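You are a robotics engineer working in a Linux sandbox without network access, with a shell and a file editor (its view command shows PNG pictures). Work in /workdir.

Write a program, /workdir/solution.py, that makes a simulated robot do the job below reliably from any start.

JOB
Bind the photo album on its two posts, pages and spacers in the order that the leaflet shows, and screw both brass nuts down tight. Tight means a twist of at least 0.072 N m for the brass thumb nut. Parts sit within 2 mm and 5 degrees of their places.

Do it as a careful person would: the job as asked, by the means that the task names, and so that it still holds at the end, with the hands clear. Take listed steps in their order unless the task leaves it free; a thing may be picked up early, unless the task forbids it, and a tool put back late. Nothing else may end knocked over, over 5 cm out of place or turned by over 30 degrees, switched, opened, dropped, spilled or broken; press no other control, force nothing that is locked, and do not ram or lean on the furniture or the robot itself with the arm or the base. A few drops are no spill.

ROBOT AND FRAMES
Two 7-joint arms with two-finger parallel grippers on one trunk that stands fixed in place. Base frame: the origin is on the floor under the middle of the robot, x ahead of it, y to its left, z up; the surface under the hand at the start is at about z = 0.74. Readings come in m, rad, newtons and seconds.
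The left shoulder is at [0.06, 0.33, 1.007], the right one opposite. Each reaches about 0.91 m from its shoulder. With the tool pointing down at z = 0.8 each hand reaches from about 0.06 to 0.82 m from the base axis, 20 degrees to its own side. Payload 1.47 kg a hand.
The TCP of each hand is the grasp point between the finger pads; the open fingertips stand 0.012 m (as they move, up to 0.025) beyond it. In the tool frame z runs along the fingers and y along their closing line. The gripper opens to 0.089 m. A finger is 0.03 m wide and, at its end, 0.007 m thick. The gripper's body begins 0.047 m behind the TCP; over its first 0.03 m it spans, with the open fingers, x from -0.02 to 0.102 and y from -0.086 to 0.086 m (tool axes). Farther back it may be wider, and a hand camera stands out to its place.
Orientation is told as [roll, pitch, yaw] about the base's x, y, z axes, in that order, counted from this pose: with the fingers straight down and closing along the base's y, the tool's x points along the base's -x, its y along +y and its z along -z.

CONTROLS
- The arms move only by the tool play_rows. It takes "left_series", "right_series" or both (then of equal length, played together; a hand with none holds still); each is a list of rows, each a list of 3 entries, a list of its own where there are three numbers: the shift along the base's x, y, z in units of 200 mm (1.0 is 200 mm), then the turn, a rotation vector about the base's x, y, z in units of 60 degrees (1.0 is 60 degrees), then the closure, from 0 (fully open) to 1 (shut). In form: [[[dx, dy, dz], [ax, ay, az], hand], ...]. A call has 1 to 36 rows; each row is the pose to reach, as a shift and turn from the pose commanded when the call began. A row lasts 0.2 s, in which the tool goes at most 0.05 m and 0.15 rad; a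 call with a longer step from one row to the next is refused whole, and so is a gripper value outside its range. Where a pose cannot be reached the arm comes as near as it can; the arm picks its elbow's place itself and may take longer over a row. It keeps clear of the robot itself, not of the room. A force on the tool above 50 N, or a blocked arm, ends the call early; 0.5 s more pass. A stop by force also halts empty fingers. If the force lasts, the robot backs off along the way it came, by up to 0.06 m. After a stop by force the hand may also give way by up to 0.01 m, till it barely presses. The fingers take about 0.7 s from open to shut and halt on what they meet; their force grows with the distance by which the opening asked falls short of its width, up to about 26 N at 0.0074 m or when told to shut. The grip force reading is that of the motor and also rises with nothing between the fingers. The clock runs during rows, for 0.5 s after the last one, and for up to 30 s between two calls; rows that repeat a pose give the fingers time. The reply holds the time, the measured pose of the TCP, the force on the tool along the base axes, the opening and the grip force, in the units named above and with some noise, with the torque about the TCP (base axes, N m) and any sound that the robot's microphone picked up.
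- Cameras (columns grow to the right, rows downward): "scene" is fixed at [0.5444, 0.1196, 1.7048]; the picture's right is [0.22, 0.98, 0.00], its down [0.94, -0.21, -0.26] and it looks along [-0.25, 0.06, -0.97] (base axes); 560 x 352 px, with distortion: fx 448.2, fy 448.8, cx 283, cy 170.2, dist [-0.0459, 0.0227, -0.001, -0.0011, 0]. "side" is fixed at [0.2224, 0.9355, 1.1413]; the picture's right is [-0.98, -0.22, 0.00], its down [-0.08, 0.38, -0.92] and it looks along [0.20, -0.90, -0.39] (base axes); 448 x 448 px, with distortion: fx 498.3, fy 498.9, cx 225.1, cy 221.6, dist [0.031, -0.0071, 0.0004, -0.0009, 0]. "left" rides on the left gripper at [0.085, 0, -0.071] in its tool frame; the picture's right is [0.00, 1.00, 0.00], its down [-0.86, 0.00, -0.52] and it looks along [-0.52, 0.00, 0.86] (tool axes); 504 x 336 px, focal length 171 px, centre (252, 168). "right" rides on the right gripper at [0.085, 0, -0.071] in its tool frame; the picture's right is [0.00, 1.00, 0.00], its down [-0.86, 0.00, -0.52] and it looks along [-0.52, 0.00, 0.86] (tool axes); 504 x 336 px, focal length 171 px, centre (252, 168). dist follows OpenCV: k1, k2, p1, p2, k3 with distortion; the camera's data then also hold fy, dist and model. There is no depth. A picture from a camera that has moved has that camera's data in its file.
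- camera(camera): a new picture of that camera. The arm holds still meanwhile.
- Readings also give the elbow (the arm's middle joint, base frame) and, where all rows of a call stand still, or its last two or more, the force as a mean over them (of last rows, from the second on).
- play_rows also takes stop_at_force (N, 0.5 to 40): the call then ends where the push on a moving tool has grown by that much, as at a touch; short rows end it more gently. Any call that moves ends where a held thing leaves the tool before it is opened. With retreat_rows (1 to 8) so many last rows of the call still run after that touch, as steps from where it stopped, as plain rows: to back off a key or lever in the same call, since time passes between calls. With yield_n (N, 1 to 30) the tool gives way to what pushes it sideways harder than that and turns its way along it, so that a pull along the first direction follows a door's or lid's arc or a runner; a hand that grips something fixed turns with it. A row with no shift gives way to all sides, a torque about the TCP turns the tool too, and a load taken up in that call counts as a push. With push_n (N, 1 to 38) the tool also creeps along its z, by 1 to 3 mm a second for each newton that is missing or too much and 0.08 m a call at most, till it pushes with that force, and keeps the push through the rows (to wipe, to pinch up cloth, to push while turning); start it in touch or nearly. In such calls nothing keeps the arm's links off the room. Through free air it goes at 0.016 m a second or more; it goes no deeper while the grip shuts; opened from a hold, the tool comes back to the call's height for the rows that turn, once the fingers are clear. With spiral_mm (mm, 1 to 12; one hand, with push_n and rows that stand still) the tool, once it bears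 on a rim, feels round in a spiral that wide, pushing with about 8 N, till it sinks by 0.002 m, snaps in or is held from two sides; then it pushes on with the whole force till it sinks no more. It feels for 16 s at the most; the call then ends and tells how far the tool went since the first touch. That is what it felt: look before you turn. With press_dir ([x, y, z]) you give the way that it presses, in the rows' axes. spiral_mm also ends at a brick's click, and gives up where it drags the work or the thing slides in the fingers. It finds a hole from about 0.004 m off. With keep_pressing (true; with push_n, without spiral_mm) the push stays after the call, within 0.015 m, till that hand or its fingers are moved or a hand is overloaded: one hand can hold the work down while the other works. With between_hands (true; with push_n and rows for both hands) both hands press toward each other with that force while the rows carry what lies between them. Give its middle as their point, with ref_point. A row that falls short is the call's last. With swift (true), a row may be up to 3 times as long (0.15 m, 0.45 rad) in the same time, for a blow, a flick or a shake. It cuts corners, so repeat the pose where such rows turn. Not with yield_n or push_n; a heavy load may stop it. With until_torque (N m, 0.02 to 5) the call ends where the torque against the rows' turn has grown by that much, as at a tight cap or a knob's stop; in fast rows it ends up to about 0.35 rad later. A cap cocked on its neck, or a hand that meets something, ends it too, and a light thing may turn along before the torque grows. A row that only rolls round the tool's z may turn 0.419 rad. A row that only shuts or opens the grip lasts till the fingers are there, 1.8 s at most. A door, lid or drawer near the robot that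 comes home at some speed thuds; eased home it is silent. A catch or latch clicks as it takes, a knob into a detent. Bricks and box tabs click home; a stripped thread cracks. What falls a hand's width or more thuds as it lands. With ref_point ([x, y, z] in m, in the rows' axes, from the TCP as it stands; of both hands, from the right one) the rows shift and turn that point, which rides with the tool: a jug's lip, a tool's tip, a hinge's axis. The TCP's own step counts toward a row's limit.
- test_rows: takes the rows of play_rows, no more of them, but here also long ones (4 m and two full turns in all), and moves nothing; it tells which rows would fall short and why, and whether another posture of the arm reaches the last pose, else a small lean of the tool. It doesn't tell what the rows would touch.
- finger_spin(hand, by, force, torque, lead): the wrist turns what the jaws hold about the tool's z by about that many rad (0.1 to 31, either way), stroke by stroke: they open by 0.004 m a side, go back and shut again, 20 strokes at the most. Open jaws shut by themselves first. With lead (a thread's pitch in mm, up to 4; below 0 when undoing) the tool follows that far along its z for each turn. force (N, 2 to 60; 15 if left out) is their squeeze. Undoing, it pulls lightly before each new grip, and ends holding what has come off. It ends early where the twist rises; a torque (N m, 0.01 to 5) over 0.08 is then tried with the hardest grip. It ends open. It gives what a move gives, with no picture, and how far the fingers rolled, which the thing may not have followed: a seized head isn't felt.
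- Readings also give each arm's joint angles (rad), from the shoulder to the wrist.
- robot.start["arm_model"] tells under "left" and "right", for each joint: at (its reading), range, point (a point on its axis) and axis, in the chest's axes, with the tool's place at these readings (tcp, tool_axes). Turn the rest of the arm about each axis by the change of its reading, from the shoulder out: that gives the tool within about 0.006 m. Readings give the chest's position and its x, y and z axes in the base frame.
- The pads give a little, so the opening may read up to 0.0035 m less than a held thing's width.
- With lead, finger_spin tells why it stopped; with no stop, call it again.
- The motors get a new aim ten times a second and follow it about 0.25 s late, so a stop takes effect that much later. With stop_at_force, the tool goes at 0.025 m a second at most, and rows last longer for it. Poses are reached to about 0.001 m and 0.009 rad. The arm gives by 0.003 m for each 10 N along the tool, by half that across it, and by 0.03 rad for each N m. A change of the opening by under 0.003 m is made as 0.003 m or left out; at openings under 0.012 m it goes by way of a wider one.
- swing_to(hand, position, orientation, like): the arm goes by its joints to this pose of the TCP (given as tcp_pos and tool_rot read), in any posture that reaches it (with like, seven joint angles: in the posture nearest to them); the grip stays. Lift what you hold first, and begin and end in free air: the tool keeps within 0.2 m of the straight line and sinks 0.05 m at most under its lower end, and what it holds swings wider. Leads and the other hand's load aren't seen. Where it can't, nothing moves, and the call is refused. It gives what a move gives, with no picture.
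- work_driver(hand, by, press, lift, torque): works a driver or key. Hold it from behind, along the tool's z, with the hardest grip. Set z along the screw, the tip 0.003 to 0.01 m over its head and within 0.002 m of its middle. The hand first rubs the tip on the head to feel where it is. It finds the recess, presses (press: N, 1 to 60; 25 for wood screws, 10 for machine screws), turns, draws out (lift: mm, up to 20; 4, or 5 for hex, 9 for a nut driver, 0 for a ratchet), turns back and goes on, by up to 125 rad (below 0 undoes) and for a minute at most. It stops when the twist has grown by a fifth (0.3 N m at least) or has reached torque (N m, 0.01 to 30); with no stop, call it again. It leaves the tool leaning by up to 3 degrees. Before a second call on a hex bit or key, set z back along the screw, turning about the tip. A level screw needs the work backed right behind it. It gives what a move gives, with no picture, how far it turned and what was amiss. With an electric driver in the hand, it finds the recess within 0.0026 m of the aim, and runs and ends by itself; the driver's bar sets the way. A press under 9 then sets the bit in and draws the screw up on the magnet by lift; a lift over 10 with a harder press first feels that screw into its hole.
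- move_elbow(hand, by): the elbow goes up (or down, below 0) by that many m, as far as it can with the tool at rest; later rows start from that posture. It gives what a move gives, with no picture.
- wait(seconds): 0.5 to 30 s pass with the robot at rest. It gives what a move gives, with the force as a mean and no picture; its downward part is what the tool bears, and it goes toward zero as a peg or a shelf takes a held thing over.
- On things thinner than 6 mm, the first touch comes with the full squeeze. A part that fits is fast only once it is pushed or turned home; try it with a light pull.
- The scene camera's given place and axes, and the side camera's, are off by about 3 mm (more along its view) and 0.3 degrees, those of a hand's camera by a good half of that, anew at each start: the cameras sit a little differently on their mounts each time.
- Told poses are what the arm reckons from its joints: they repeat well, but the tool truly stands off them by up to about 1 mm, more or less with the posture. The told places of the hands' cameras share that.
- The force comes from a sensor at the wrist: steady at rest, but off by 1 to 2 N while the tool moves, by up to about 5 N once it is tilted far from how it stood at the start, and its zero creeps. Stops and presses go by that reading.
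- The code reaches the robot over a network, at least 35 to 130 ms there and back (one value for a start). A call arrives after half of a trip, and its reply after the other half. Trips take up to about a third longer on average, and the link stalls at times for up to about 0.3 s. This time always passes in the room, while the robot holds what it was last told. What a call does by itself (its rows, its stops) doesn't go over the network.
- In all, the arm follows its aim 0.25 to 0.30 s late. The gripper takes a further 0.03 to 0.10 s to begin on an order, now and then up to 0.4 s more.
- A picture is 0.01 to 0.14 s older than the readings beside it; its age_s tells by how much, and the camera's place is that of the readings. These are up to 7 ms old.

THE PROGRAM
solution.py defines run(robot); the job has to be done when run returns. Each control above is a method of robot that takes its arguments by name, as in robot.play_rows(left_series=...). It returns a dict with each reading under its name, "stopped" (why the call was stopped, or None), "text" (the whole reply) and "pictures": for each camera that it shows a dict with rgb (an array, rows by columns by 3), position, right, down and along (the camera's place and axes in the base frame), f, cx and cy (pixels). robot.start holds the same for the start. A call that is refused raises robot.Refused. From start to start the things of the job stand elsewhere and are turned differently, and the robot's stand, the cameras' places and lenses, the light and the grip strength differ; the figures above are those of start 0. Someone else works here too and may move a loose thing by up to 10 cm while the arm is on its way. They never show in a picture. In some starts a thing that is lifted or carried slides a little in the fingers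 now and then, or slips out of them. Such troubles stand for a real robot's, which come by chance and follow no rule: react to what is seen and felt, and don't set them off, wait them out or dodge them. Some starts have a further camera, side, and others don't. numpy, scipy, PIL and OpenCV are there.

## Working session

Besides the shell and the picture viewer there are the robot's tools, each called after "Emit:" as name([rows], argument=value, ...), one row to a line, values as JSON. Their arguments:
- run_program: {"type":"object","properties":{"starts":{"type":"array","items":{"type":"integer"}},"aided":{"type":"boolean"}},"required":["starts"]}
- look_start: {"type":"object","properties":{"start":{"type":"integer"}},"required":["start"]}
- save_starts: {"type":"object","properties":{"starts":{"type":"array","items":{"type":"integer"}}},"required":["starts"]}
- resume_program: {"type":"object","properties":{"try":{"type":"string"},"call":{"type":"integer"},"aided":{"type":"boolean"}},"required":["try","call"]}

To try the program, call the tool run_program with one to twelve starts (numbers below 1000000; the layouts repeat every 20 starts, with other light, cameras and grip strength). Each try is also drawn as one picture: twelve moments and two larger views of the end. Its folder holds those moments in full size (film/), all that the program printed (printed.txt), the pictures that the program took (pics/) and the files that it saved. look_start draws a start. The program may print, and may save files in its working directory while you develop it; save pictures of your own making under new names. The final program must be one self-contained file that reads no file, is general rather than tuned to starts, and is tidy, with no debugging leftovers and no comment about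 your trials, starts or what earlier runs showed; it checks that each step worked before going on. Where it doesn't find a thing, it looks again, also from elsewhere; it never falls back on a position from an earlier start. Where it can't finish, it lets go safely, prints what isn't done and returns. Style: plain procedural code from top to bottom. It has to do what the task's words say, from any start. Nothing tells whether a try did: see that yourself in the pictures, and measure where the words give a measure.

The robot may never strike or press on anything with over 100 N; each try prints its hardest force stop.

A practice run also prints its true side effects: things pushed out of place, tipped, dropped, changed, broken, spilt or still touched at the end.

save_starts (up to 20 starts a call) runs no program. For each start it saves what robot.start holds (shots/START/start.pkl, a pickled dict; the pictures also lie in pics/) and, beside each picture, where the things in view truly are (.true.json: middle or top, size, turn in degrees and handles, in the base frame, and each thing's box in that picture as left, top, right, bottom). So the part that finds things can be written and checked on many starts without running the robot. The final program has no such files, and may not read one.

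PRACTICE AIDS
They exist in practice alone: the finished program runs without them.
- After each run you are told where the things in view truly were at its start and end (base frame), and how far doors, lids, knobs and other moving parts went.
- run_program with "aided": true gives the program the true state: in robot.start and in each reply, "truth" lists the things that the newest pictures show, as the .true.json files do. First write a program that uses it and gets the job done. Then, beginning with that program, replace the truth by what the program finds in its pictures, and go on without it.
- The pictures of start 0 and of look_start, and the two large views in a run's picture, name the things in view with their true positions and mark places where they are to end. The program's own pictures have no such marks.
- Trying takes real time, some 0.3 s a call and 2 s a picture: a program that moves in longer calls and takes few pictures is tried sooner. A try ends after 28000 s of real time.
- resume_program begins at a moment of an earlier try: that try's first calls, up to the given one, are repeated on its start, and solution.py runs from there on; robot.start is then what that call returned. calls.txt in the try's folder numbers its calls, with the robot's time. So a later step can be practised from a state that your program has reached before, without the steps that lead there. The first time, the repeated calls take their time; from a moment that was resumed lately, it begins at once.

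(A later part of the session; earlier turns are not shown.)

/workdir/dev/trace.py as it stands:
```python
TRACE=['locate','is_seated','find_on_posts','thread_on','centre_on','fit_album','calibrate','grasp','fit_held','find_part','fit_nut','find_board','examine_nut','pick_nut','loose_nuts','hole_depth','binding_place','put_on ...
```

View /workdir/tmp/a.png

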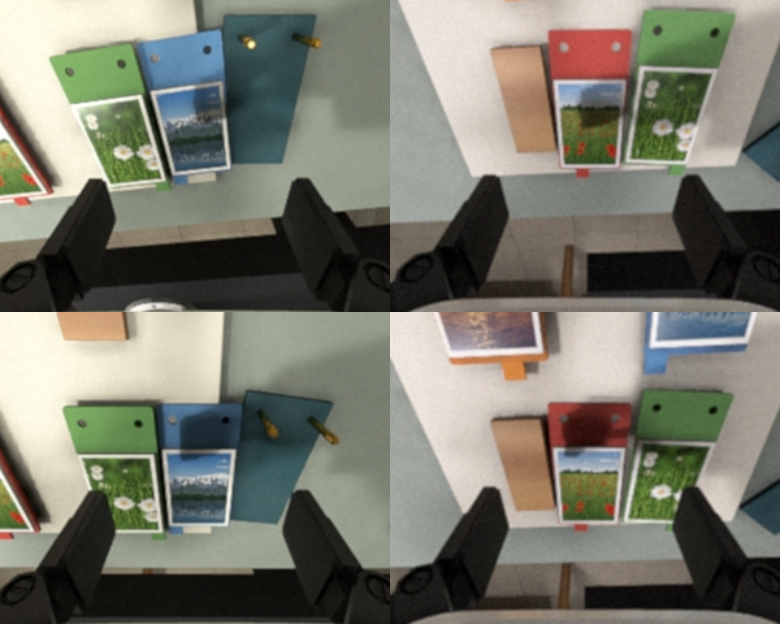

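```bash
cd /workdir && wc -l src/* && cat build.sh && cat src/a_head.py src/b_arm.py
```

```text
  127 src/a_head.py
  253 src/b_arm.py
  351 src/c_see.py
  159 src/d_find.py
  288 src/e_stack.py
  121 src/f_nutsee.py
  239 src/g_nuts.py
   43 src/h_run.py
 1581 total
#!/bin/bash
# usage: build.sh [final | extra dev file]
cd /workdir
if [ "$1" = final ]; then cat src/[a-z]_*.py | grep -vE '^\s*note\(' > solution.py
else ( cat src/[a-z]_*.py; for f in "$@"; do cat $f; done; cat dev/trace.py dev/tail.py ) > solution.py; fi
python3 -m py_compile solution.py && wc -l solution.py
"""Bind the photo album: thread pages, spacers and cover on the two posts, then screw both nuts down."""
import cv2
import numpy as np
from scipy.ndimage import gaussian_filter1d
from scipy.spatial.transform import Rotation

MM = 0.001
PI = np.pi
HANDS = ("left", "right")
SIDE = {"left": 1, "right": -1}
UP = np.array([0.0, 0.0, 1.0])

# Heights in the base frame (m).
TABLE = 0.740
BOARD = TABLE + 8 * MM
RIBS = TABLE + 15.8 * MM
TRAVEL = TABLE + 0.085
SWING = TABLE + 0.135

# Sizes (mm). A flat part's frame lies midway between its holes or posts, on the plate's underside,
# with x towards the spine and z up.
PAGES = ("blue", "red", "orange", "green")
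ORDER = ("blue", "spacer", "red", "spacer", "orange", "spacer", "green", "cover")
TAB = {"blue": 21, "red": 7, "orange": -7, "green": -21}
PLATE = {
    "page": dict(x=(-105, 11), half=28, thick=2.4, under=0, grip=-12),
    "spacer": dict(x=(-11, 11), half=28, thick=3, under=0, grip=0),
    "cover": dict(x=(-105, 11), half=28, thick=4, under=3, grip=-12),
    "back": dict(x=(-107, 13), half=30, thick=5.6, under=0, grip=0),
}
POST_Y, POST_RADIUS, POST_SHOULDER, POST_TOP, HOLE_RADIUS = 18, 2.35, 32, 40, 3
NUT_RADIUS, NUT_TOP_RADIUS, NUT_HEIGHT, NUT_MIDDLE = 7.4, 6.5, 13, 6.7
THREAD_PITCH, THREAD_LENGTH = 0.8, 4.8
BOARD_HALF = (140, 125)
FULL_GAP = 88.9
CARRY_CLEAR = 75
GRIPPER = [(x, y, -47) for x in (-20, 105) for y in (-86, 86)]

# The tool's lean, and its yaw, at which a nut that is let go tips over by a quarter turn.
NUT_TIP, NUT_TIP_YAW = np.radians(72), np.radians(120)

# Hue, its tolerance (degrees) and the range of saturation, after white balance.
COLOURS = {
    "teal": (185, 13, 0.20, 0.70),
    "blue": (208, 12, 0.25, 0.70),
    "red": (7, 13, 0.40, 0.90),
    "orange": (32, 13, 0.48, 0.90),
    "green": (101, 20, 0.27, 0.60),
    "tan": (37, 10, 0.25, 0.50),
    "pink": (348, 16, 0.30, 0.80),
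    "brass": (44, 12, 0.54, 1.10),
    "cream": (50, 38, -1.0, 0.30),
    "plain": (0, 999, -1.0, 0.21),
}

# Shifts (m) of the places from which the hands look over the table, one for each round of a search.
SURVEYS = ((0, 0, 0), (-0.1, -0.06, -0.03), (0.04, 0.07, -0.03), (-0.12, 0.02, -0.07), (-0.03, -0.1, -0.08))

# Sideways offsets (mm) at which a hole is tried on a post, in turn.
PROBES = ((0, 0), (-0.8, 0), (0.8, 0), (0, 0), (0, 0.8), (0, -0.8), (-0.8, 0.8), (0.8, -0.8), (-1.6, 0), (1.6, 0),
          (-0.8, -0.8), (0.8, 0.8))

# What the program knows: the robot, its last readings, the commanded poses and the things seen.
state = {}


class Failed(Exception):
    """A step that could not be done."""


# ---------------------------------------------------------------- geometry

def wrap(angle):
    return (angle + PI) % (2 * PI) - PI


def rotation(vector):
    return Rotation.from_rotvec(vector).as_matrix()


def frame(position, axes=np.eye(3)):
    pose = np.eye(4)
    pose[:3, :3], pose[:3, 3] = axes, position
    return pose


def flat(position, yaw):
    return frame(position, rotation(yaw * UP))


def blend(a, b, share):
    turn = Rotation.from_matrix(b[:3, :3] @ a[:3, :3].T).as_rotvec()
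    return frame(a[:3, 3] + share * (b[:3, 3] - a[:3, 3]), rotation(share * turn) @ a[:3, :3])


def place_of(pose, millimetres):
    """Points given in mm in a thing's frame, in m in the base frame."""
    return np.asarray(millimetres, float) * MM @ pose[:3, :3].T + pose[:3, 3]


def yaw_of(pose):
    return np.arctan2(-pose[0, 1], pose[1, 1])


def lean_of(pose):
    return np.arccos(np.clip(abs(pose[2, 2]), 0, 1))


def apart(a, b):
    """Horizontal distance between two places."""
    return np.hypot(a[0] - b[0], a[1] - b[1])


def covers(pose, xs, half, points):
    """Which points lie over a rectangle (mm) in a pose's frame."""
    local = place_of(np.linalg.inv(pose), points / MM) / MM
    return (xs[0] < local[..., 0]) & (local[..., 0] < xs[1]) & (np.abs(local[..., 1]) < half)


def kind_of(part):
    return "page" if part in PAGES else part


def colour_of(part):
    return {"spacer": "tan", "cover": "teal", "back": "teal"}.get(part, part)


# ---------------------------------------------------------------- arms

def tool(position, yaw, tilt=0.0):
    """A tool pose: fingers down, turned by yaw, and leaning by tilt so that its camera rises."""
    return frame(position, Rotation.from_euler("yz", [tilt, yaw]).as_matrix() @ np.diag([-1.0, 1.0, -1.0]))


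def finger_length(gap):
    """How far (mm) the fingertips stand beyond the TCP at an opening (mm)."""
    return np.sqrt(55 ** 2 - (gap / 2 - 9) ** 2) - 29.8


def command(control, **arguments):
    """Call one of the robot's controls and keep its readings."""
    try:
        reply = getattr(state["robot"], control)(**arguments)
    except state["robot"].Refused as refusal:
        raise Failed(str(refusal))
    state["now"] = {**state["now"], **reply}
    return reply


def attempt(step, *arguments):
    """What a step returns, or None if it fails."""
    try:
        return step(*arguments)
    except Failed as trouble:
        print("Trying another way, as %s." % trouble)
        return None


def measured(hand):
    now = state["now"]
    axes = Rotation.from_euler("xyz", now[hand + "_tool_rot"]).as_matrix() @ np.diag([-1.0, 1.0, -1.0])
    return frame(now[hand + "_tcp_pos"], axes)


def opening(hand):
    return state["now"][hand + "_width"] / MM


def shoulder(hand):
    return np.array(state["model"][hand]["point"][0]) + state["now"]["chest position"]


def reach(hand, position):
    return apart(shoulder(hand), position)


def bearing(hand, position):
    """The angle by which the arm has to swing inward to point at a place."""
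    offset = position - shoulder(hand)
    return -SIDE[hand] * np.arctan2(offset[1], offset[0])


def wrist_angle(hand, pose):
    """The last joint's angle at a pose, with the elbow straight above the arm."""
    return wrap(bearing(hand, pose[:3, 3]) - PI + SIDE[hand] * yaw_of(pose))


def forward(hand, joints):
    """The tool's pose, and each joint's point and axis."""
    model = state["model"][hand]
    link, points, axes = frame(state["now"]["chest position"]), [], []
    for point, axis, angle in zip(np.array(model["point"]), np.array(model["axis"]), joints - model["at"]):
        axis = axis / np.linalg.norm(axis)
        points.append(place_of(link, point / MM))
        axes.append(link[:3, :3] @ axis)
        turn = rotation(axis * angle)
        link = link @ frame(point - turn @ point, turn)
    return link @ frame(model["tcp"], np.array(model["tool_axes"]).T), np.array(points), np.array(axes)


def solve_joints(hand, pose, twist):
    """Joint angles that reach a pose with the upper arm at a given twist; None if there are none."""
    joints = np.array([bearing(hand, pose[:3, 3]) - twist, 0.3, twist, 1.8, 0, 1.0, wrist_angle(hand, pose)])
    free = [0, 1, 3, 4, 5, 6]
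    for _ in range(60):
        at, points, axes = forward(hand, joints)
        turn = Rotation.from_matrix(pose[:3, :3] @ at[:3, :3].T).as_rotvec()
        error = np.r_[pose[:3, 3] - at[:3, 3], 0.3 * turn]
        if np.linalg.norm(error) < 0.3 * MM:
            return np.r_[joints[:6], wrap(joints[6])]
        jacobian = np.vstack([np.cross(axes, at[:3, 3] - points).T, 0.3 * axes.T])[:, free]
        step = jacobian.T @ np.linalg.solve(jacobian @ jacobian.T + 1e-4 * np.eye(6), error)
        joints[free] += step / max(1, np.abs(step).max() / 0.4)
    return None


def posture(hand, pose):
    """Joint angles for a pose with the elbow up and no farther out than the shoulder, as a wall may stand beside it."""
    for twist in np.arange(0, 1.3, 0.2):
        joints = solve_joints(hand, pose, twist)
        if joints is None or SIDE[hand] * (forward(hand, joints)[1][3] - shoulder(hand))[1] < 2 * MM:
            break
    return joints


def margin(hand, pose):
    """How far (rad) the arm is from its joints' ends and from being stretched straight at a pose."""
    joints = posture(hand, pose)
    if joints is None:
        return -1.0
    low, high = np.array(state["model"][hand]["range"]).T
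    return min((joints - low).min(), (high - joints).min(), joints[3] - 0.6)


def play(hand, poses, **options):
    """Play rows through the given tool poses. Tells whether they ended at a touch that was asked for.

    Rows count from the commanded pose, which is not told, so it is tracked and drawn towards the readings.
    """
    start, closure = state["aim"][hand], float(np.clip(1 - state["gap"][hand] / FULL_GAP, 0, 1))
    rows = [[((pose[:3, 3] - start[:3, 3]) / 0.2).tolist(),
             (Rotation.from_matrix(pose[:3, :3] @ start[:3, :3].T).as_rotvec() / (PI / 3)).tolist(), closure]
            for pose in poses]
    stopped = command("play_rows", **{hand + "_series": rows}, **options)["stopped"]
    way, at = poses[-1][:3, 3] - start[:3, 3], measured(hand)
    if stopped and "row's line" in stopped and np.linalg.norm(way) > 0.1 * MM:
        share = (at[:3, 3] - start[:3, 3]) @ way / (way @ way)
        state["aim"][hand] = frame(start[:3, 3] + share * way, start[:3, :3])
        return True
    if stopped or np.linalg.norm(at[:3, 3] - poses[-1][:3, 3]) > 8 * MM:
        state["aim"][hand] = at
        raise Failed(stopped or "the %s arm fell short" % hand)
    state["aim"][hand] = blend(poses[-1], at, 0.35 * (np.linalg.norm(way) > 2 * MM))
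    return False


def move(hand, goal, step=30, **options):
    """Move straight to a pose by step mm a row, turning the way that the wrist's range allows."""
    start = state["aim"][hand]
    shift = goal[:3, 3] - start[:3, 3]
    wrist = state["now"][hand + "_joint angles"][6] + bearing(hand, goal[:3, 3]) - bearing(hand, start[:3, 3])
    spin = wrap(yaw_of(goal) - yaw_of(start))
    if abs(wrist + SIDE[hand] * spin) > PI and abs(spin) > 0.3:
        spin -= 2 * PI * np.sign(spin)
    bend = Rotation.from_matrix(rotation(-spin * UP) @ goal[:3, :3] @ start[:3, :3].T).as_rotvec()
    count = int(max(np.linalg.norm(shift) / (step * MM), np.hypot(spin, np.linalg.norm(bend)) / 0.14)) + 1
    poses = [frame(start[:3, 3] + share * shift, rotation(share * spin * UP) @ rotation(share * bend) @ start[:3, :3])
             for share in np.arange(1, count + 1) / count]
    batch = 20 if abs(spin) > 2.8 else 32
    return any(play(hand, poses[first:first + batch] + [goal] * (first + batch >= count), **options)
               for first in range(0, count, batch))


def at_height(pose, z):
    return frame([pose[0, 3], pose[1, 3], z], pose[:3, :3])


def rise(hand, z=TRAVEL, step=20):
    if state["aim"][hand][2, 3] < z - MM:
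        move(hand, at_height(state["aim"][hand], z), step=step)


def lower(hand, z, step, force=3.0):
    """Go straight down, gently. Tells whether something was touched."""
    return move(hand, at_height(state["aim"][hand], z), step=step, stop_at_force=force)


def set_gap(hand, gap):
    """Open or shut the fingers to a gap (mm) and return the opening reached."""
    state["gap"][hand] = gap
    play(hand, [state["aim"][hand]] * 3)
    return opening(hand)


def swing(hand, pose):
    """Rise, and go through free air to a high pose by the joints, which also sets the elbow right."""
    joints = posture(hand, pose)
    if joints is None:
        raise Failed("a pose is out of the %s arm's reach" % hand)
    rise(hand, SWING)
    angles = Rotation.from_matrix(pose[:3, :3] @ np.diag([-1.0, 1.0, -1.0])).as_euler("xyz")
    try:
        stopped = command("swing_to", hand=hand, position=pose[:3, 3].tolist(), orientation=angles.tolist(),
                          like=joints.tolist())["stopped"]
    except Failed:
        move(hand, pose)
        return
    state["aim"][hand] = measured(hand) if stopped else pose
    if stopped:
        raise Failed(stopped)


def park(hand):
    """Take a hand up and out of the other one's way."""
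    goal = tool([0.40, 0.50 if hand == "left" else -0.30, TABLE + 0.17], PI)
    if np.linalg.norm(goal - state["aim"][hand]) > 0.01:
        swing(hand, goal)


def make_room(hand, position):
    other = HANDS[1 - HANDS.index(hand)]
    if apart(state["aim"][other][:3, 3], position) < 0.38:
        park(other)


def travel(hand, goal):
    """Take an empty hand over everything on the table to a pose, and open it."""
    make_room(hand, goal[:3, 3])
    rise(hand)
    state["gap"][hand] = FULL_GAP
    if apart(state["aim"][hand][:3, 3], goal[:3, 3]) > 0.12:
        swing(hand, at_height(goal, SWING))
    move(hand, at_height(goal, max(goal[2, 3], TRAVEL)))
    if goal[2, 3] < TRAVEL - 2 * MM:
        move(hand, goal)


def carry(hand, goal, height, step=25):
    """Take a held thing up to a height of the tool, across, and down to a pose."""
    rise(hand, height, step=10)
    make_room(hand, goal[:3, 3])
    move(hand, at_height(goal, max(height, goal[2, 3])), step=step)
    if goal[2, 3] < height - MM:
        move(hand, goal, step=10)


def grasp(hand, goal, width, slack=10, floor=False, spare=3):
    """Come down with the fingers slack mm wider than a thing, and shut them on it at the goal pose.

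    Fingertips that are to end on a floor feel for it, and bear on it lightly so as not to ride up over a thin edge.
    They may be held up spare mm too high.
    """
    growth = (finger_length(width) - finger_length(width + slack)) * MM
    state["gap"][hand] = width + slack
    move(hand, at_height(goal, state["aim"][hand][2, 3]))
    move(hand, at_height(goal, goal[2, 3] + (9 + spare) * MM), step=15)
    if lower(hand, goal[2, 3] - (growth + 4 * MM) * floor, 2) or floor:
        z = measured(hand)[2, 3] + growth
        if z > goal[2, 3] + spare * MM:
            raise Failed("the fingers came down on something")
        move(hand, at_height(goal, z - 1.2 * MM))
    set_gap(hand, width + 3)
    if abs(set_gap(hand, width - 8) - width + 1) > 3:
        raise Failed("the fingers missed what they were to take")


def let_go(hand, slack=10):
    set_gap(hand, min(opening(hand) + slack, FULL_GAP))
    rise(hand, max(TRAVEL, state["aim"][hand][2, 3] + 0.02), step=12)


def is_holding(hand):
    return opening(hand) > state["gap"][hand] + 4


def nearer_hand(*positions):
    """The hand for which some places lie best: not stretched out, and not folded up."""
    return min(HANDS, key=lambda hand: max(abs(reach(hand, position) - 0.42) for position in positions))
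```

```bash
cd /workdir && cat src/e_stack.py
```

```text
# ---------------------------------------------------------------- stacking

def binding_place():
    """Where to bind the album: aslant, with its tail beside the pages' board, which keeps it from turning with the nuts."""
    board = state["boards"][0]
    for slant in np.radians([20, 25, 30, 35, 40]):
        corner = rotation(-slant * UP) @ [-107, 30, 0]
        place = place_of(board, np.array([15 - BOARD_HALF[0], -BOARD_HALF[1] - 4, 0]) - corner)
        if reach("right", place) < 0.68:
            break
    return flat([*place[:2], TABLE], yaw_of(board) - slant)


def move_album(hand):
    """Take the album by its two posts to the binding place: the bare back is carried, a filled one is slid."""
    edges = [side * (POST_Y + (POST_RADIUS if state["posts"][side] == "bare" else NUT_RADIUS)) for side in (1, -1)]
    width, middle = edges[0] - edges[1], frame([0, np.mean(edges) * MM, 0])
    z = TABLE + (max(stack_height(state["stack"]) + 1.5, 15) + finger_length(width)) * MM
    grasp(hand, over(state["album"] @ middle, 0, z), width + 0.5, 12)
    lift = 0.002 if state["stack"] else 0.026
    carry(hand, over(state["place"] @ middle, 0, z + min(lift, 0.006)), z + lift)
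    lower(hand, z - 0.002, 1.5)
    let_go(hand)
    state["album"] = state["place"]


def top_of(parts):
    """The uppermost of the album's parts, and its pose on the album."""
    part = (["back"] + parts)[-1]
    return part, state["album"] @ frame([0, 0, (stack_height(parts) - PLATE[kind_of(part)]["thick"]) * MM])


def measure_album(hand):
    """Measure the album again, after it may have shifted a little. Tells whether it is there."""
    pics = look_along(hand, state["album"])
    part, pose = top_of(state["stack"])
    pose, _ = fit(pics, pose, lambda eye: plate_edges(part, eye), (4, 4, 0, 0, 0, 6), (12, 8, 5, 3), colour_of(part))
    album, share = fit_album(pics, pose)
    if share > 0.55:
        state["album"] = album
    return share > 0.55


def find_album(hand):
    """Look for the album around its last place, by the uppermost part that is longer than a spacer."""
    part, pose = top_of(state["stack"][:-1] if state["stack"][-1:] == ["spacer"] else state["stack"])
    found = centre_on(hand, part, pose)
    if found:
        state["album"] = flat([*found[1][:2, 3], TABLE], yaw_of(found[1]))
    return bool(found) and measure_album(hand)


def is_in_place():
    """Whether the album lies near enough to the binding place for the board to stop its tail."""
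    offset = np.linalg.inv(state["place"]) @ state["album"]
    slack = 2.5 if state["stack"] else 1
    return np.linalg.norm(offset[:2, 3]) < 0.012 * slack and abs(yaw_of(offset)) < 0.12 * slack


def refind_album(hand=None):
    """Make sure where the album lies. Returns the hand that is over it."""
    if "album" in state:
        hand = hand or nearer_hand(state["album"][:3, 3])
        if measure_album(hand) or find_album(hand):
            return hand
        if state["stack"]:
            raise Failed("the album was not found again")
    hand, state["album"] = locate("back")
    return hand


def place_album():
    """See to it that the album lies at the binding place."""
    for _ in range(5):
        hand = refind_album()
        if is_in_place():
            return
        try:
            move_album(hand)
        except Failed as trouble:
            print("The album: %s." % trouble)
            state["album"] = flat([*measured(hand)[:2, 3], TABLE], yaw_of(measured(hand)) + PI)
            put_down(hand)
    raise Failed("the album could not be put in place")


def put_down(hand):
    """Lower whatever a hand holds onto what lies below it, and take the hand away."""
    if is_holding(hand):
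        lower(hand, TABLE + finger_length(opening(hand)) * MM, 2.5)
    let_go(hand)


def floor_under(position):
    """The height of what bears a loose thing that lies at a position."""
    for count in range(len(state["stack"]), -1, -1):
        parts = state["stack"][:count]
        top = TABLE + stack_height(parts) * MM
        tail, head = PLATE[kind_of(top_of(parts)[0])]["x"]
        if covers(state["album"], (tail - 15, head), 30, position) and position[2] > top - 4 * MM:
            return top
    return BOARD if position[2] > BOARD - 2.5 * MM else TABLE


def pick_part(hand, part, pose):
    """Take a flat part by its edges. Returns its pose in the tool's frame, and a picture of it as it was taken."""
    grip = PLATE[kind_of(part)]["grip"]
    underside = place_of(pose, (grip, 0, 0))
    floor = floor_under(underside)
    tips = max(underside[2] - 3.5 * MM, floor)
    grasp(hand, over(pose, grip, tips + finger_length(56) * MM), 56, floor=tips < floor + 2 * MM, spare=6)
    pic = look(hand)
    return fit_held(pic, part, np.linalg.inv(measured(hand)) @ pose, 0.5)[0], pic


def straddle(hand, above, width):
    """Feel for the floor on either side of a thing below the tool.

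    Returns the tool's pose, rolled to one side, at which each fingertip stands on its own floor.
    """
    def rolled(roll, z, gap):
        return at_height(above, z) @ frame([0, 0, 0], rotation([roll, 0, 0])) @ frame([0, 0, -finger_length(gap) * MM])

    gap, floors = width + 10, []
    set_gap(hand, gap)
    for side in (1, -1):
        move(hand, rolled(0.24 * side, TABLE + 0.04, gap), step=10)
        lower(hand, rolled(0.24 * side, TABLE, gap)[2, 3], 2)
        floors.append(place_of(measured(hand), (0, side * (gap / 2 + 7), finger_length(gap)))[2])
        rise(hand, rolled(0.24 * side, TABLE + 0.04, gap)[2, 3], step=10)
    note("floors", np.round(floors, 4) * 1000)
    return rolled(np.arctan((floors[1] - floors[0]) / ((gap + 5) * MM)), np.mean(floors), width)


def other_grips(part, pose):
    """Ways to take a part that lies awkwardly: x and y (mm) of the place, the turn of the fingers, and the width (mm)."""
    if part == "spacer":
        turn = -np.copysign(PI / 2, yaw_of(pose))
        return [(0, y, turn, 22) for y in (0, 28, -28)] + [(x, 0, 0, 56) for x in (17, -17)]
    last = (-122, TAB[part], 0, 14) if part in PAGES else (-108, 0, 0, 56)
    return [(x, 0, 0, 56) for x in (-45, -85, 12)] + [last, (-12, 0, 0, 56)]


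def lay_clear(hand, part, pose, count):
    """Take a part by one of its other grips, and lay it on the table between the boards."""
    x, y, turn, width = other_grips(part, pose)[count]
    grip = flat([x * MM, y * MM, 0], turn)
    clear = blend(*state["boards"], 0.5) @ frame([(65 - np.mean(PLATE[kind_of(part)]["x"])) * MM, 0, 0])
    state["lost"][part] = pose
    try:
        travel(hand, over(pose @ grip, 0))
        grasp(hand, straddle(hand, over(pose @ grip, 0), width), width, floor=True, spare=6)
        carry(hand, over(clear @ grip, 0, TABLE + 0.045), TABLE + (CARRY_CLEAR + 18) * MM)
        state["lost"][part] = clear
    except Failed as trouble:
        print("The %s: %s." % (part, trouble))
    put_down(hand)


def locate_clear(part, missed):
    """Find a part, and lay it elsewhere if it still lies at the pose where it could not be taken."""
    hand, pose = locate(part)
    for count in range(5):
        if missed is None or apart(pose[:3, 3], missed[:3, 3]) > 0.012:
            break
        lay_clear(hand, part, pose, count)
        hand, pose = locate(part)
    return hand, pose


def sight_posts(pic):
    album, share = fit_album([pic], state["album"])
    if share < 0.5:
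        raise Failed("the album is not where it was")
    state["album"] = album


def thread_on(hand, part, hold, taken):
    """Carry a held part to the album, lower its holes over the posts and let it go.

    A hole can catch on a post's tip, or on the shoulder below its thread; it is then tried a little to the side.
    """
    plate = PLATE[kind_of(part)]
    seat, height, centre, stalls = stack_height(state["stack"]), POST_TOP, np.zeros(2), 0

    def holding_at(x, y, z):
        return state["album"] @ frame(np.array([x, y, z + plate["under"]]) * MM) @ np.linalg.inv(hold)

    def view_from(z):
        view = holding_at(-40, 0, z)
        carry(hand, view, view[2, 3])
        pic = look(hand)
        if part != "spacer" and droop(taken, pic, hold) > 0.12:
            raise Failed("it has slid in the fingers")
        return pic

    view_from(CARRY_CLEAR)
    for count, probe in enumerate(np.array(PROBES * 2)):
        on_tips = height > POST_TOP - 4
        if on_tips and count % 3 == 0:
            pic = view_from(POST_TOP + 9)
            hold, _ = fit_held(pic, part, hold, 0.5 + min(count, 6) / 3)
            sight_posts(hide(pic, pic["tool"] @ hold, plate["x"], plate["half"], (-plate["under"], plate["thick"])))
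        centre = probe if on_tips else centre
        aim = centre if on_tips else 0.7 * centre + 0.6 * probe
        move(hand, holding_at(*aim, POST_TOP + 4 if on_tips else height + 2.5), step=12)
        lower(hand, holding_at(0, 0, seat + 3)[2, 3], 1.3)
        height = (measured(hand)[2, 3] - holding_at(0, 0, 0)[2, 3]) / MM
        note("probe", part, aim, ((np.linalg.inv(state["album"]) @ measured(hand) @ hold)[:2, 3] / MM).round(1), round(height, 1), "ok" if height < min(seat + 6.5, POST_SHOULDER - 3) else "tip" if height > POST_TOP - 4 else "shoulder")
        stalls += height < POST_SHOULDER - 3
        if stalls and (height < seat + 6.5 or stalls > 3):
            let_go(hand)
            return
        rise(hand, holding_at(0, 0, height + (5 if height > POST_TOP - 4 else 2.5))[2, 3], step=3)
    raise Failed("the holes did not go over the posts")


def colour_share(pics, pose, part):
    """How much of a part's colour the pictures show between the holes of a pose."""
    points = place_of(pose, [[(x, y, 3) for x in range(-7, 8, 2)] for y in range(-10, 11, 2)])
    return np.mean([sample(likeness(pic, colour_of(part)), project(pic, points)).mean() for pic in pics])


def find_on_posts(hand, part):
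    """A part's pose on the posts, down on the stack or caught above it; None if it is not there."""
    pics = look_along(hand, state["album"])
    _, seat = top_of(state["stack"] + [part])
    tail = PLATE[kind_of(part)]["x"][0]
    lifts = np.array([POST_SHOULDER, POST_TOP]) - stack_height(state["stack"])
    starts = [seat @ frame([x * MM, 0, 0]) for x in (0, -14, -20, -26)]
    starts += [seat @ frame(lift * MM * UP, rotation([roll, lift / tail * (part != "spacer"), 0]))
               for lift in lifts for roll in (0, 0.12, -0.12)]
    fits = [fit(pics, start, lambda eye: plate_edges(part, eye), (1.5, 1.5, 3, 3, 2, 3), (5, 3, 2), colour_of(part))
            for start in starts]
    pose, share = max(fits, key=lambda result: result[1] + 0.1 * (result is fits[0]))
    note('seated', part, _show(np.linalg.inv(seat) @ pose), share, colour_share(pics, pose, part), [t['foot_top_z'] for T, t in true_poses(part) if apart(T[:3, 3], seat[:3, 3]) < 0.01], seat[2, 3])
    shown = colour_share(pics, pose, part) > max(colour_share(pics, pose, top_of(state["stack"])[0]), 0.2)
    return pose if shown and share > 0.35 and apart(pose[:3, 3], seat[:3, 3]) < 8 * MM else None


def is_seated(part, pose):
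    """Whether a part at a pose lies down on the stack, with the posts through its holes."""
    offset = np.linalg.inv(top_of(state["stack"] + [part])[1]) @ pose
    return (np.linalg.norm(offset[:2, 3]) < 3.5 * MM and abs(yaw_of(offset)) < 0.08
            and offset[2, 3] < 0.55 * (POST_SHOULDER - stack_height(state["stack"])) * MM)


def return_part(hand, part, taken):
    """After a failed step, put a part that is still held back where it was taken, or note where it fell."""
    if is_holding(hand):
        carry(hand, at_height(taken, taken[2, 3] + 0.008), TABLE + (CARRY_CLEAR + 18) * MM)
    at = measured(hand)
    state["lost"][part] = flat([*place_of(at, (-PLATE[kind_of(part)]["grip"], 0, 0))[:2], BOARD], yaw_of(at) + PI)
    put_down(hand)


def add_part(part):
    """Thread a part on the posts.

    One that stays caught on them is taken again from there.
    """
    pose, missed, homes = None, None, {}
    for _ in range(8):
        if pose is None:
            hand, pose = locate_clear(part, missed)
        missed = pose
        try:
            hold, pic = pick_part(hand, part, pose)
            missed = None
            homes.setdefault(hand, state["aim"][hand])
            state["taken"].append(pose)
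            thread_on(hand, part, hold, pic)
        except Failed as trouble:
            print("The %s: %s." % (part, trouble))
            return_part(hand, part, homes[hand] if missed is None else state["aim"][hand])
        pose = find_on_posts(hand, part)
        if pose is None or not is_seated(part, pose):
            refind_album(hand)
            pose = find_on_posts(hand, part)
        if pose is not None and is_seated(part, pose):
            state["lost"].pop(part, None)
            state["stack"].append(part)
            return
        if missed is not None and part != "spacer":
            pose = None
    raise Failed("it could not be threaded on the posts")
```

```bash
cd /workdir && cat src/g_nuts.py src/h_run.py
```

```text
# ---------------------------------------------------------------- picking up the nuts

def clutter(pics, goal, floor):
    """The share of the fingertips' footprint at a tool pose in which something rises above the floor."""
    tips = [[(x, side * y, 0) for x in range(-16, 17, 2)] for y in range(10, 23, 3) for side in (1, -1)]
    points = place_of(at_height(goal, floor + 8 * MM), tips)
    blocked = np.min([sample(pic["hsv"][..., 1], project(pic, points)) for pic in pics], 0) > 0.33
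    if floor < BOARD - 4 * MM:
        for board in state["boards"]:
            blocked |= covers(board, (-BOARD_HALF[0], BOARD_HALF[0]), BOARD_HALF[1], points)
    return blocked.mean() + 3 * covers(state["album"], (-120, 20), 37, points).mean() * (floor < RIBS + 4 * MM)


def nut_grips(nut):
    """Ways to take a nut: its cost, the tool's yaw, the nut's place along the tool's x (mm) and its width (mm).

    A nut that is to be tipped is held at the fingers' edge, which then goes down first; a lying one with its
    hole to that side. The costlier ways only serve to get it out of a tight place.
    """
    yaws = PI + np.arange(-12, 12) * PI / 12
    if is_lying(nut):
        yaw = np.arctan2(nut[1, 2], nut[0, 2]) + PI
        return ([(0, yaw + aside, -9, 14.5) for aside in (0, 0.12, -0.12)]
                + [(0.05, yaw + turn * PI / 2, x, NUT_HEIGHT) for turn in (1, -1) for x in (0, 8, -8)]
                + [(0.05, yaw + turn, x, 14.5) for turn in (0, PI) for x in (0, 8, -8)])
    best = 0 if nut[2, 2] > 0 else -8
    return [(0.05 * (x != best) + 0.004 * abs(yaw - PI), yaw, x, 14.5) for yaw in yaws for x in (0, 8, -8)]


def pick_nut(hand, nut, pics):
    """Take a nut where the fingers have room. Returns its pose in the tool's frame."""
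    floor = nut[2, 3] - NUT_MIDDLE * MM
    ways = []
    for cost, yaw, x, width in nut_grips(nut):
        goal = tool([*nut[:2, 3], floor + (finger_length(width) + 2.5) * MM], yaw) @ frame([-x * MM, 0, 0])
        cost += 5 * max(ahead(place_of(goal, GRIPPER)).max() - 0.21, 0)
        ways.append((cost + clutter(pics, goal, floor) + 9 * (abs(wrist_angle(hand, goal)) > 2.95), goal, width))
    _, goal, width = min(ways, key=lambda way: way[0])
    grasp(hand, goal, width, 9, spare=8)
    state["nuts"].pop(0)
    return np.linalg.inv(measured(hand)) @ nut


def set_nut_down(hand, tilt):
    """Put the held nut on a free part of the cover's board, with the tool leaning by tilt so that it tips over."""
    spots = [place_of(state["boards"][1], (-85, y, 0)) for y in (20, -20, 60, -60)]
    goals = [tool([*spot[:2], BOARD + 0.028], NUT_TIP_YAW if tilt else PI, tilt) for spot in spots]
    goal = max(goals, key=lambda goal: min(margin(hand, goal), 0.2)
               + 10 * min([apart(goal[:3, 3], other) for other in state["nuts"]] + [0.07]))
    upright = tool(goal[:3, 3] + 0.02 * UP, yaw_of(goal))
    carry(hand, upright, TRAVEL - 0.01)
    move(hand, at_height(goal, upright[2, 3]))
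    if not lower(hand, goal[2, 3] - 0.008, 1.5, 2):
        raise Failed("the nut did not touch the board")
    move(hand, at_height(goal, measured(hand)[2, 3] + 1.5 * MM))
    set_gap(hand, opening(hand) + 4)
    set_gap(hand, 32)
    state["nuts"].insert(0, place_of(measured(hand), (-8 * bool(tilt), 0, 19)))
    withdraw(hand)


def withdraw(hand):
    """Take an empty hand up, and set it upright."""
    rise(hand, step=10)
    swing(hand, tool([*state["aim"][hand][:2, 3], SWING], PI))


def release_nut(hand):
    """After a failed step, put a nut that is still held on the board, or note where it fell."""
    if is_holding(hand):
        set_nut_down(hand, 0)
    else:
        state["nuts"].insert(0, np.array([*measured(hand)[:2, 3], BOARD]))
        let_go(hand)
        withdraw(hand)


def fetch_nut():
    """Take a loose nut into the right hand, upright and well centred. Returns its pose in the tool's frame."""
    for _ in range(9):
        hand, nut, pics = locate_nut()
        try:
            hold = pick_nut(hand, nut, pics)
            x, _, z = hold[:3, 3] / MM
            if hand == "right" and hold[2, 2] < -0.9 and abs(x) < 3 and z < finger_length(14.5) - 1:
                return hold
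            can_tip = hand == "right" and x < -5 and (hold[2, 2] > 0.9 or hold[0, 2] > 0.9)
            set_nut_down(hand, NUT_TIP * can_tip)
        except Failed as trouble:
            print("A nut: %s." % trouble)
            release_nut(hand)
    raise Failed("a nut could not be taken upright")


# ---------------------------------------------------------------- screwing

def fit_held_nut(pic, hold):
    """An upright nut's pose in the tool's frame, where only its place along the pads is in doubt."""
    whole = dict(pic, free=np.ones_like(pic["free"]))
    pose, share = fit([whole], pic["tool"] @ hold, nut_edges, (3, 0, 0, 0, 0, 0), (6, 4, 2.5), "brass")
    seen = np.linalg.inv(pic["tool"]) @ pose
    note("heldnut", _show(hold), _show(seen), share)
    return seen if abs(seen[0, 3] - hold[0, 3]) > 1.3 * MM else hold


def put_on_post(hold, side):
    """Carry the held nut to a post and lower it till its thread rests on the post's.

    It is first touched down on the cover, which tells how far it stands out of the fingers.
    """
    def holding_at(x, y, z):
        axes = over(state["album"], 0)[:3, :3]
        return frame(place_of(state["album"], (x, y, z + NUT_HEIGHT / 2)) - axes @ hold[:3, 3], axes)

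    cover = stack_height(ORDER)
    hold = frame([hold[0, 3], 0, hold[2, 3]], np.diag([1.0, -1.0, -1.0]))
    for count, (x, y) in enumerate(PROBES):
        if count % 6 == 0:
            view = holding_at(-32, 0, POST_TOP + 9)
            carry("right", holding_at(-32, 0, cover + 8), view[2, 3])
            if not lower("right", holding_at(0, 0, cover - 5)[2, 3], 1.2):
                raise Failed("the album is not where it was")
            hold[2, 3] += measured("right")[2, 3] - holding_at(0, 0, cover)[2, 3]
        if count % 3 == 0:
            view = holding_at(-32, 0, POST_TOP + 9)
            carry("right", view, view[2, 3])
            pic = look("right")
            hold = fit_held_nut(pic, hold)
            sight_posts(pic)
            state["album"], _ = fit([pic], state["album"], lambda eye: post_edges(eye, cover + 1, side),
                                    (0.3, 1.5, 0, 0, 0, 0), (2.5, 1.5, 1.5))
        above = holding_at(x, side * POST_Y + y, POST_TOP + 4)
        move("right", above, step=12)
        lower("right", above[2, 3] - 0.011, 1.2)
        depth = (above[2, 3] - measured("right")[2, 3]) / MM - 4
        note("probe nut", (x, y), round(depth, 1))
        if 2 < depth < 5.5:
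            return
        rise("right", above[2, 3], step=3)
    raise Failed("the nut did not go over the post")


def spin(by, torque, force, z):
    """Turn the nut between the right fingers, then bring the open hand upright, to height z and to mid-wrist.

    Returns how far the fingers rolled, and whether the twist was reached.
    """
    reply = command("finger_spin", hand="right", by=by, force=force, lead=THREAD_PITCH, torque=torque)
    state["aim"]["right"], state["gap"]["right"] = measured("right"), 24
    if opening("right") < 2 * NUT_RADIUS - 4:
        raise Failed("the fingers lost the nut")
    position = np.array([*measured("right")[:2, 3], z])
    move("right", tool(position, bearing("right", position) - PI))
    return abs(reply.get("fingers rolled", 0)), "torque asked" in (reply["stopped"] or "")


def screwing_height(lift):
    """The tool's height at which the fingertips hold a nut that is lift mm above the cover, just clear of its foot."""
    return TABLE + (stack_height(ORDER) + lift + 2.5 + finger_length(14.5)) * MM


def run_down(lift):
    """Turn the held nut, lift mm above the cover, till it should be home. Tells whether that was felt."""
    for _ in range(10):
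        next_lift = max(lift - 5 / (2 * PI) * THREAD_PITCH, 0)
        rolled, home = spin(5, 0.085, 15 if next_lift > 1 else 60, screwing_height(next_lift))
        lift -= rolled / (2 * PI) * THREAD_PITCH
        if home:
            break
    let_go("right")
    return home


def nut_lift(side):
    """How far (mm) the nut on a post stands above the cover; None if there is none on it."""
    state["posts"][side] = "unknown"
    refind_album("right")
    pics, seat = look_along("right", state["album"]), state["album"] @ frame(nut_seat(side) * MM)
    nut, share = max((fit(pics, seat @ frame(lift * MM * UP), lambda eye: nut_edges(eye, True), (1.5, 1.5, 2, 0, 0, 0),
                          (4, 2.5, 1.5)) for lift in (0, 3, 6, 9)), key=lambda result: result[1])
    rim = place_of(nut, [arc(NUT_HEIGHT / 2 * UP, 5, np.arange(16) * PI / 8)[:, :3]])
    teal = np.mean([sample(likeness(pic, "teal"), project(pic, rim)).mean() for pic in pics])
    note("capped", _show(np.linalg.inv(seat) @ nut), share, teal)
    if share > 0.5 and teal < 0.25 and apart(nut[:3, 3], seat[:3, 3]) < 3 * MM:
        return (nut[2, 3] - seat[2, 3]) / MM
    state["posts"][side] = "bare"
    return None


def take_anew(side, lift):
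    """Take the nut on a post squarely between the right fingers."""
    goal = over(state["album"] @ frame(nut_seat(side) * MM), 0, screwing_height(lift))
    travel("right", at_height(goal, TRAVEL))
    grasp("right", goal, 14.5, 9)


def add_nut(side):
    """Screw a nut down on a post. One that is left part way is taken again from there."""
    lift = None
    for _ in range(5):
        if lift is None and not is_in_place():
            place_album()
        hold = fetch_nut() if lift is None else None
        try:
            if lift is None:
                put_on_post(hold, side)
            else:
                take_anew(side, lift)
            home = run_down(lift or THREAD_LENGTH)
        except Failed as trouble:
            print("A nut: %s." % trouble)
            home = False
            release_nut("right")
        lift = nut_lift(side)
        if lift is not None and lift < (4 if home else 2):
            state["posts"][side] = "capped"
            return
    raise Failed("it could not be screwed on")


def tighten(side):
    """Take a nut anew and twist it with the hardest grip till the wrist feels well over the twist asked.

    The first twists tried may be more than the pads can pass on; they then slip with the nut as tight as they get it.
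    """
    for _ in range(4):
        refind_album("right")
        try:
            take_anew(side, 0)
            tight = any(spin(1.2, torque, 60, screwing_height(0))[1] for torque in (0.125, 0.11, 0.1, 0.09, 0.085, 0.085))
        except Failed as trouble:
            print("A nut: %s." % trouble)
            tight = False
        let_go("right")
        if tight:
            return
    raise Failed("it did not come tight")


# ---------------------------------------------------------------- the job

def start_up(robot):
    start = robot.start
    state.clear()
    state.update(robot=robot, now=start, model=start["arm_model"], gap={hand: FULL_GAP for hand in HANDS},
                 mount={}, balance={}, stack=[], posts={1: "bare", -1: "bare"}, lost={}, taken=[], nuts=[])
    state["aim"] = {hand: measured(hand) for hand in HANDS}
    for hand in HANDS:
        calibrate(hand, prepare(hand, start))


def set_out():
    state["boards"] = find_boards()
    state["place"] = binding_place()
    place_album()


def clear_hands():
    for hand in HANDS:
        try:
            if is_holding(hand) or state["aim"][hand][2, 3] < TRAVEL - 0.02:
                put_down(hand)
            park(hand)
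        except Failed as trouble:
            print("The %s hand could not be taken clear: %s." % (hand, trouble))


def run(robot):
    start_up(robot)
    steps = [("lay out the album's back", set_out, ())]
    steps += [("thread on the " + part + " page" * (part in PAGES), add_part, (part,)) for part in ORDER]
    steps += [("screw on the %s nut" % name, add_nut, (side,)) for name, side in (("first", 1), ("second", -1))]
    steps += [("tighten the %s nut" % name, tighten, (side,)) for name, side in (("first", 1), ("second", -1))]
    try:
        while steps:
            steps[0][1](*steps[0][2])
            steps.pop(0)
        print("The album is bound and both nuts are tight.")
    except Failed as trouble:
        print("Could not %s: %s." % (steps[0][0], trouble))
        print("Not done: " + "; ".join(step[0] for step in steps) + ".")
    clear_hands()
```

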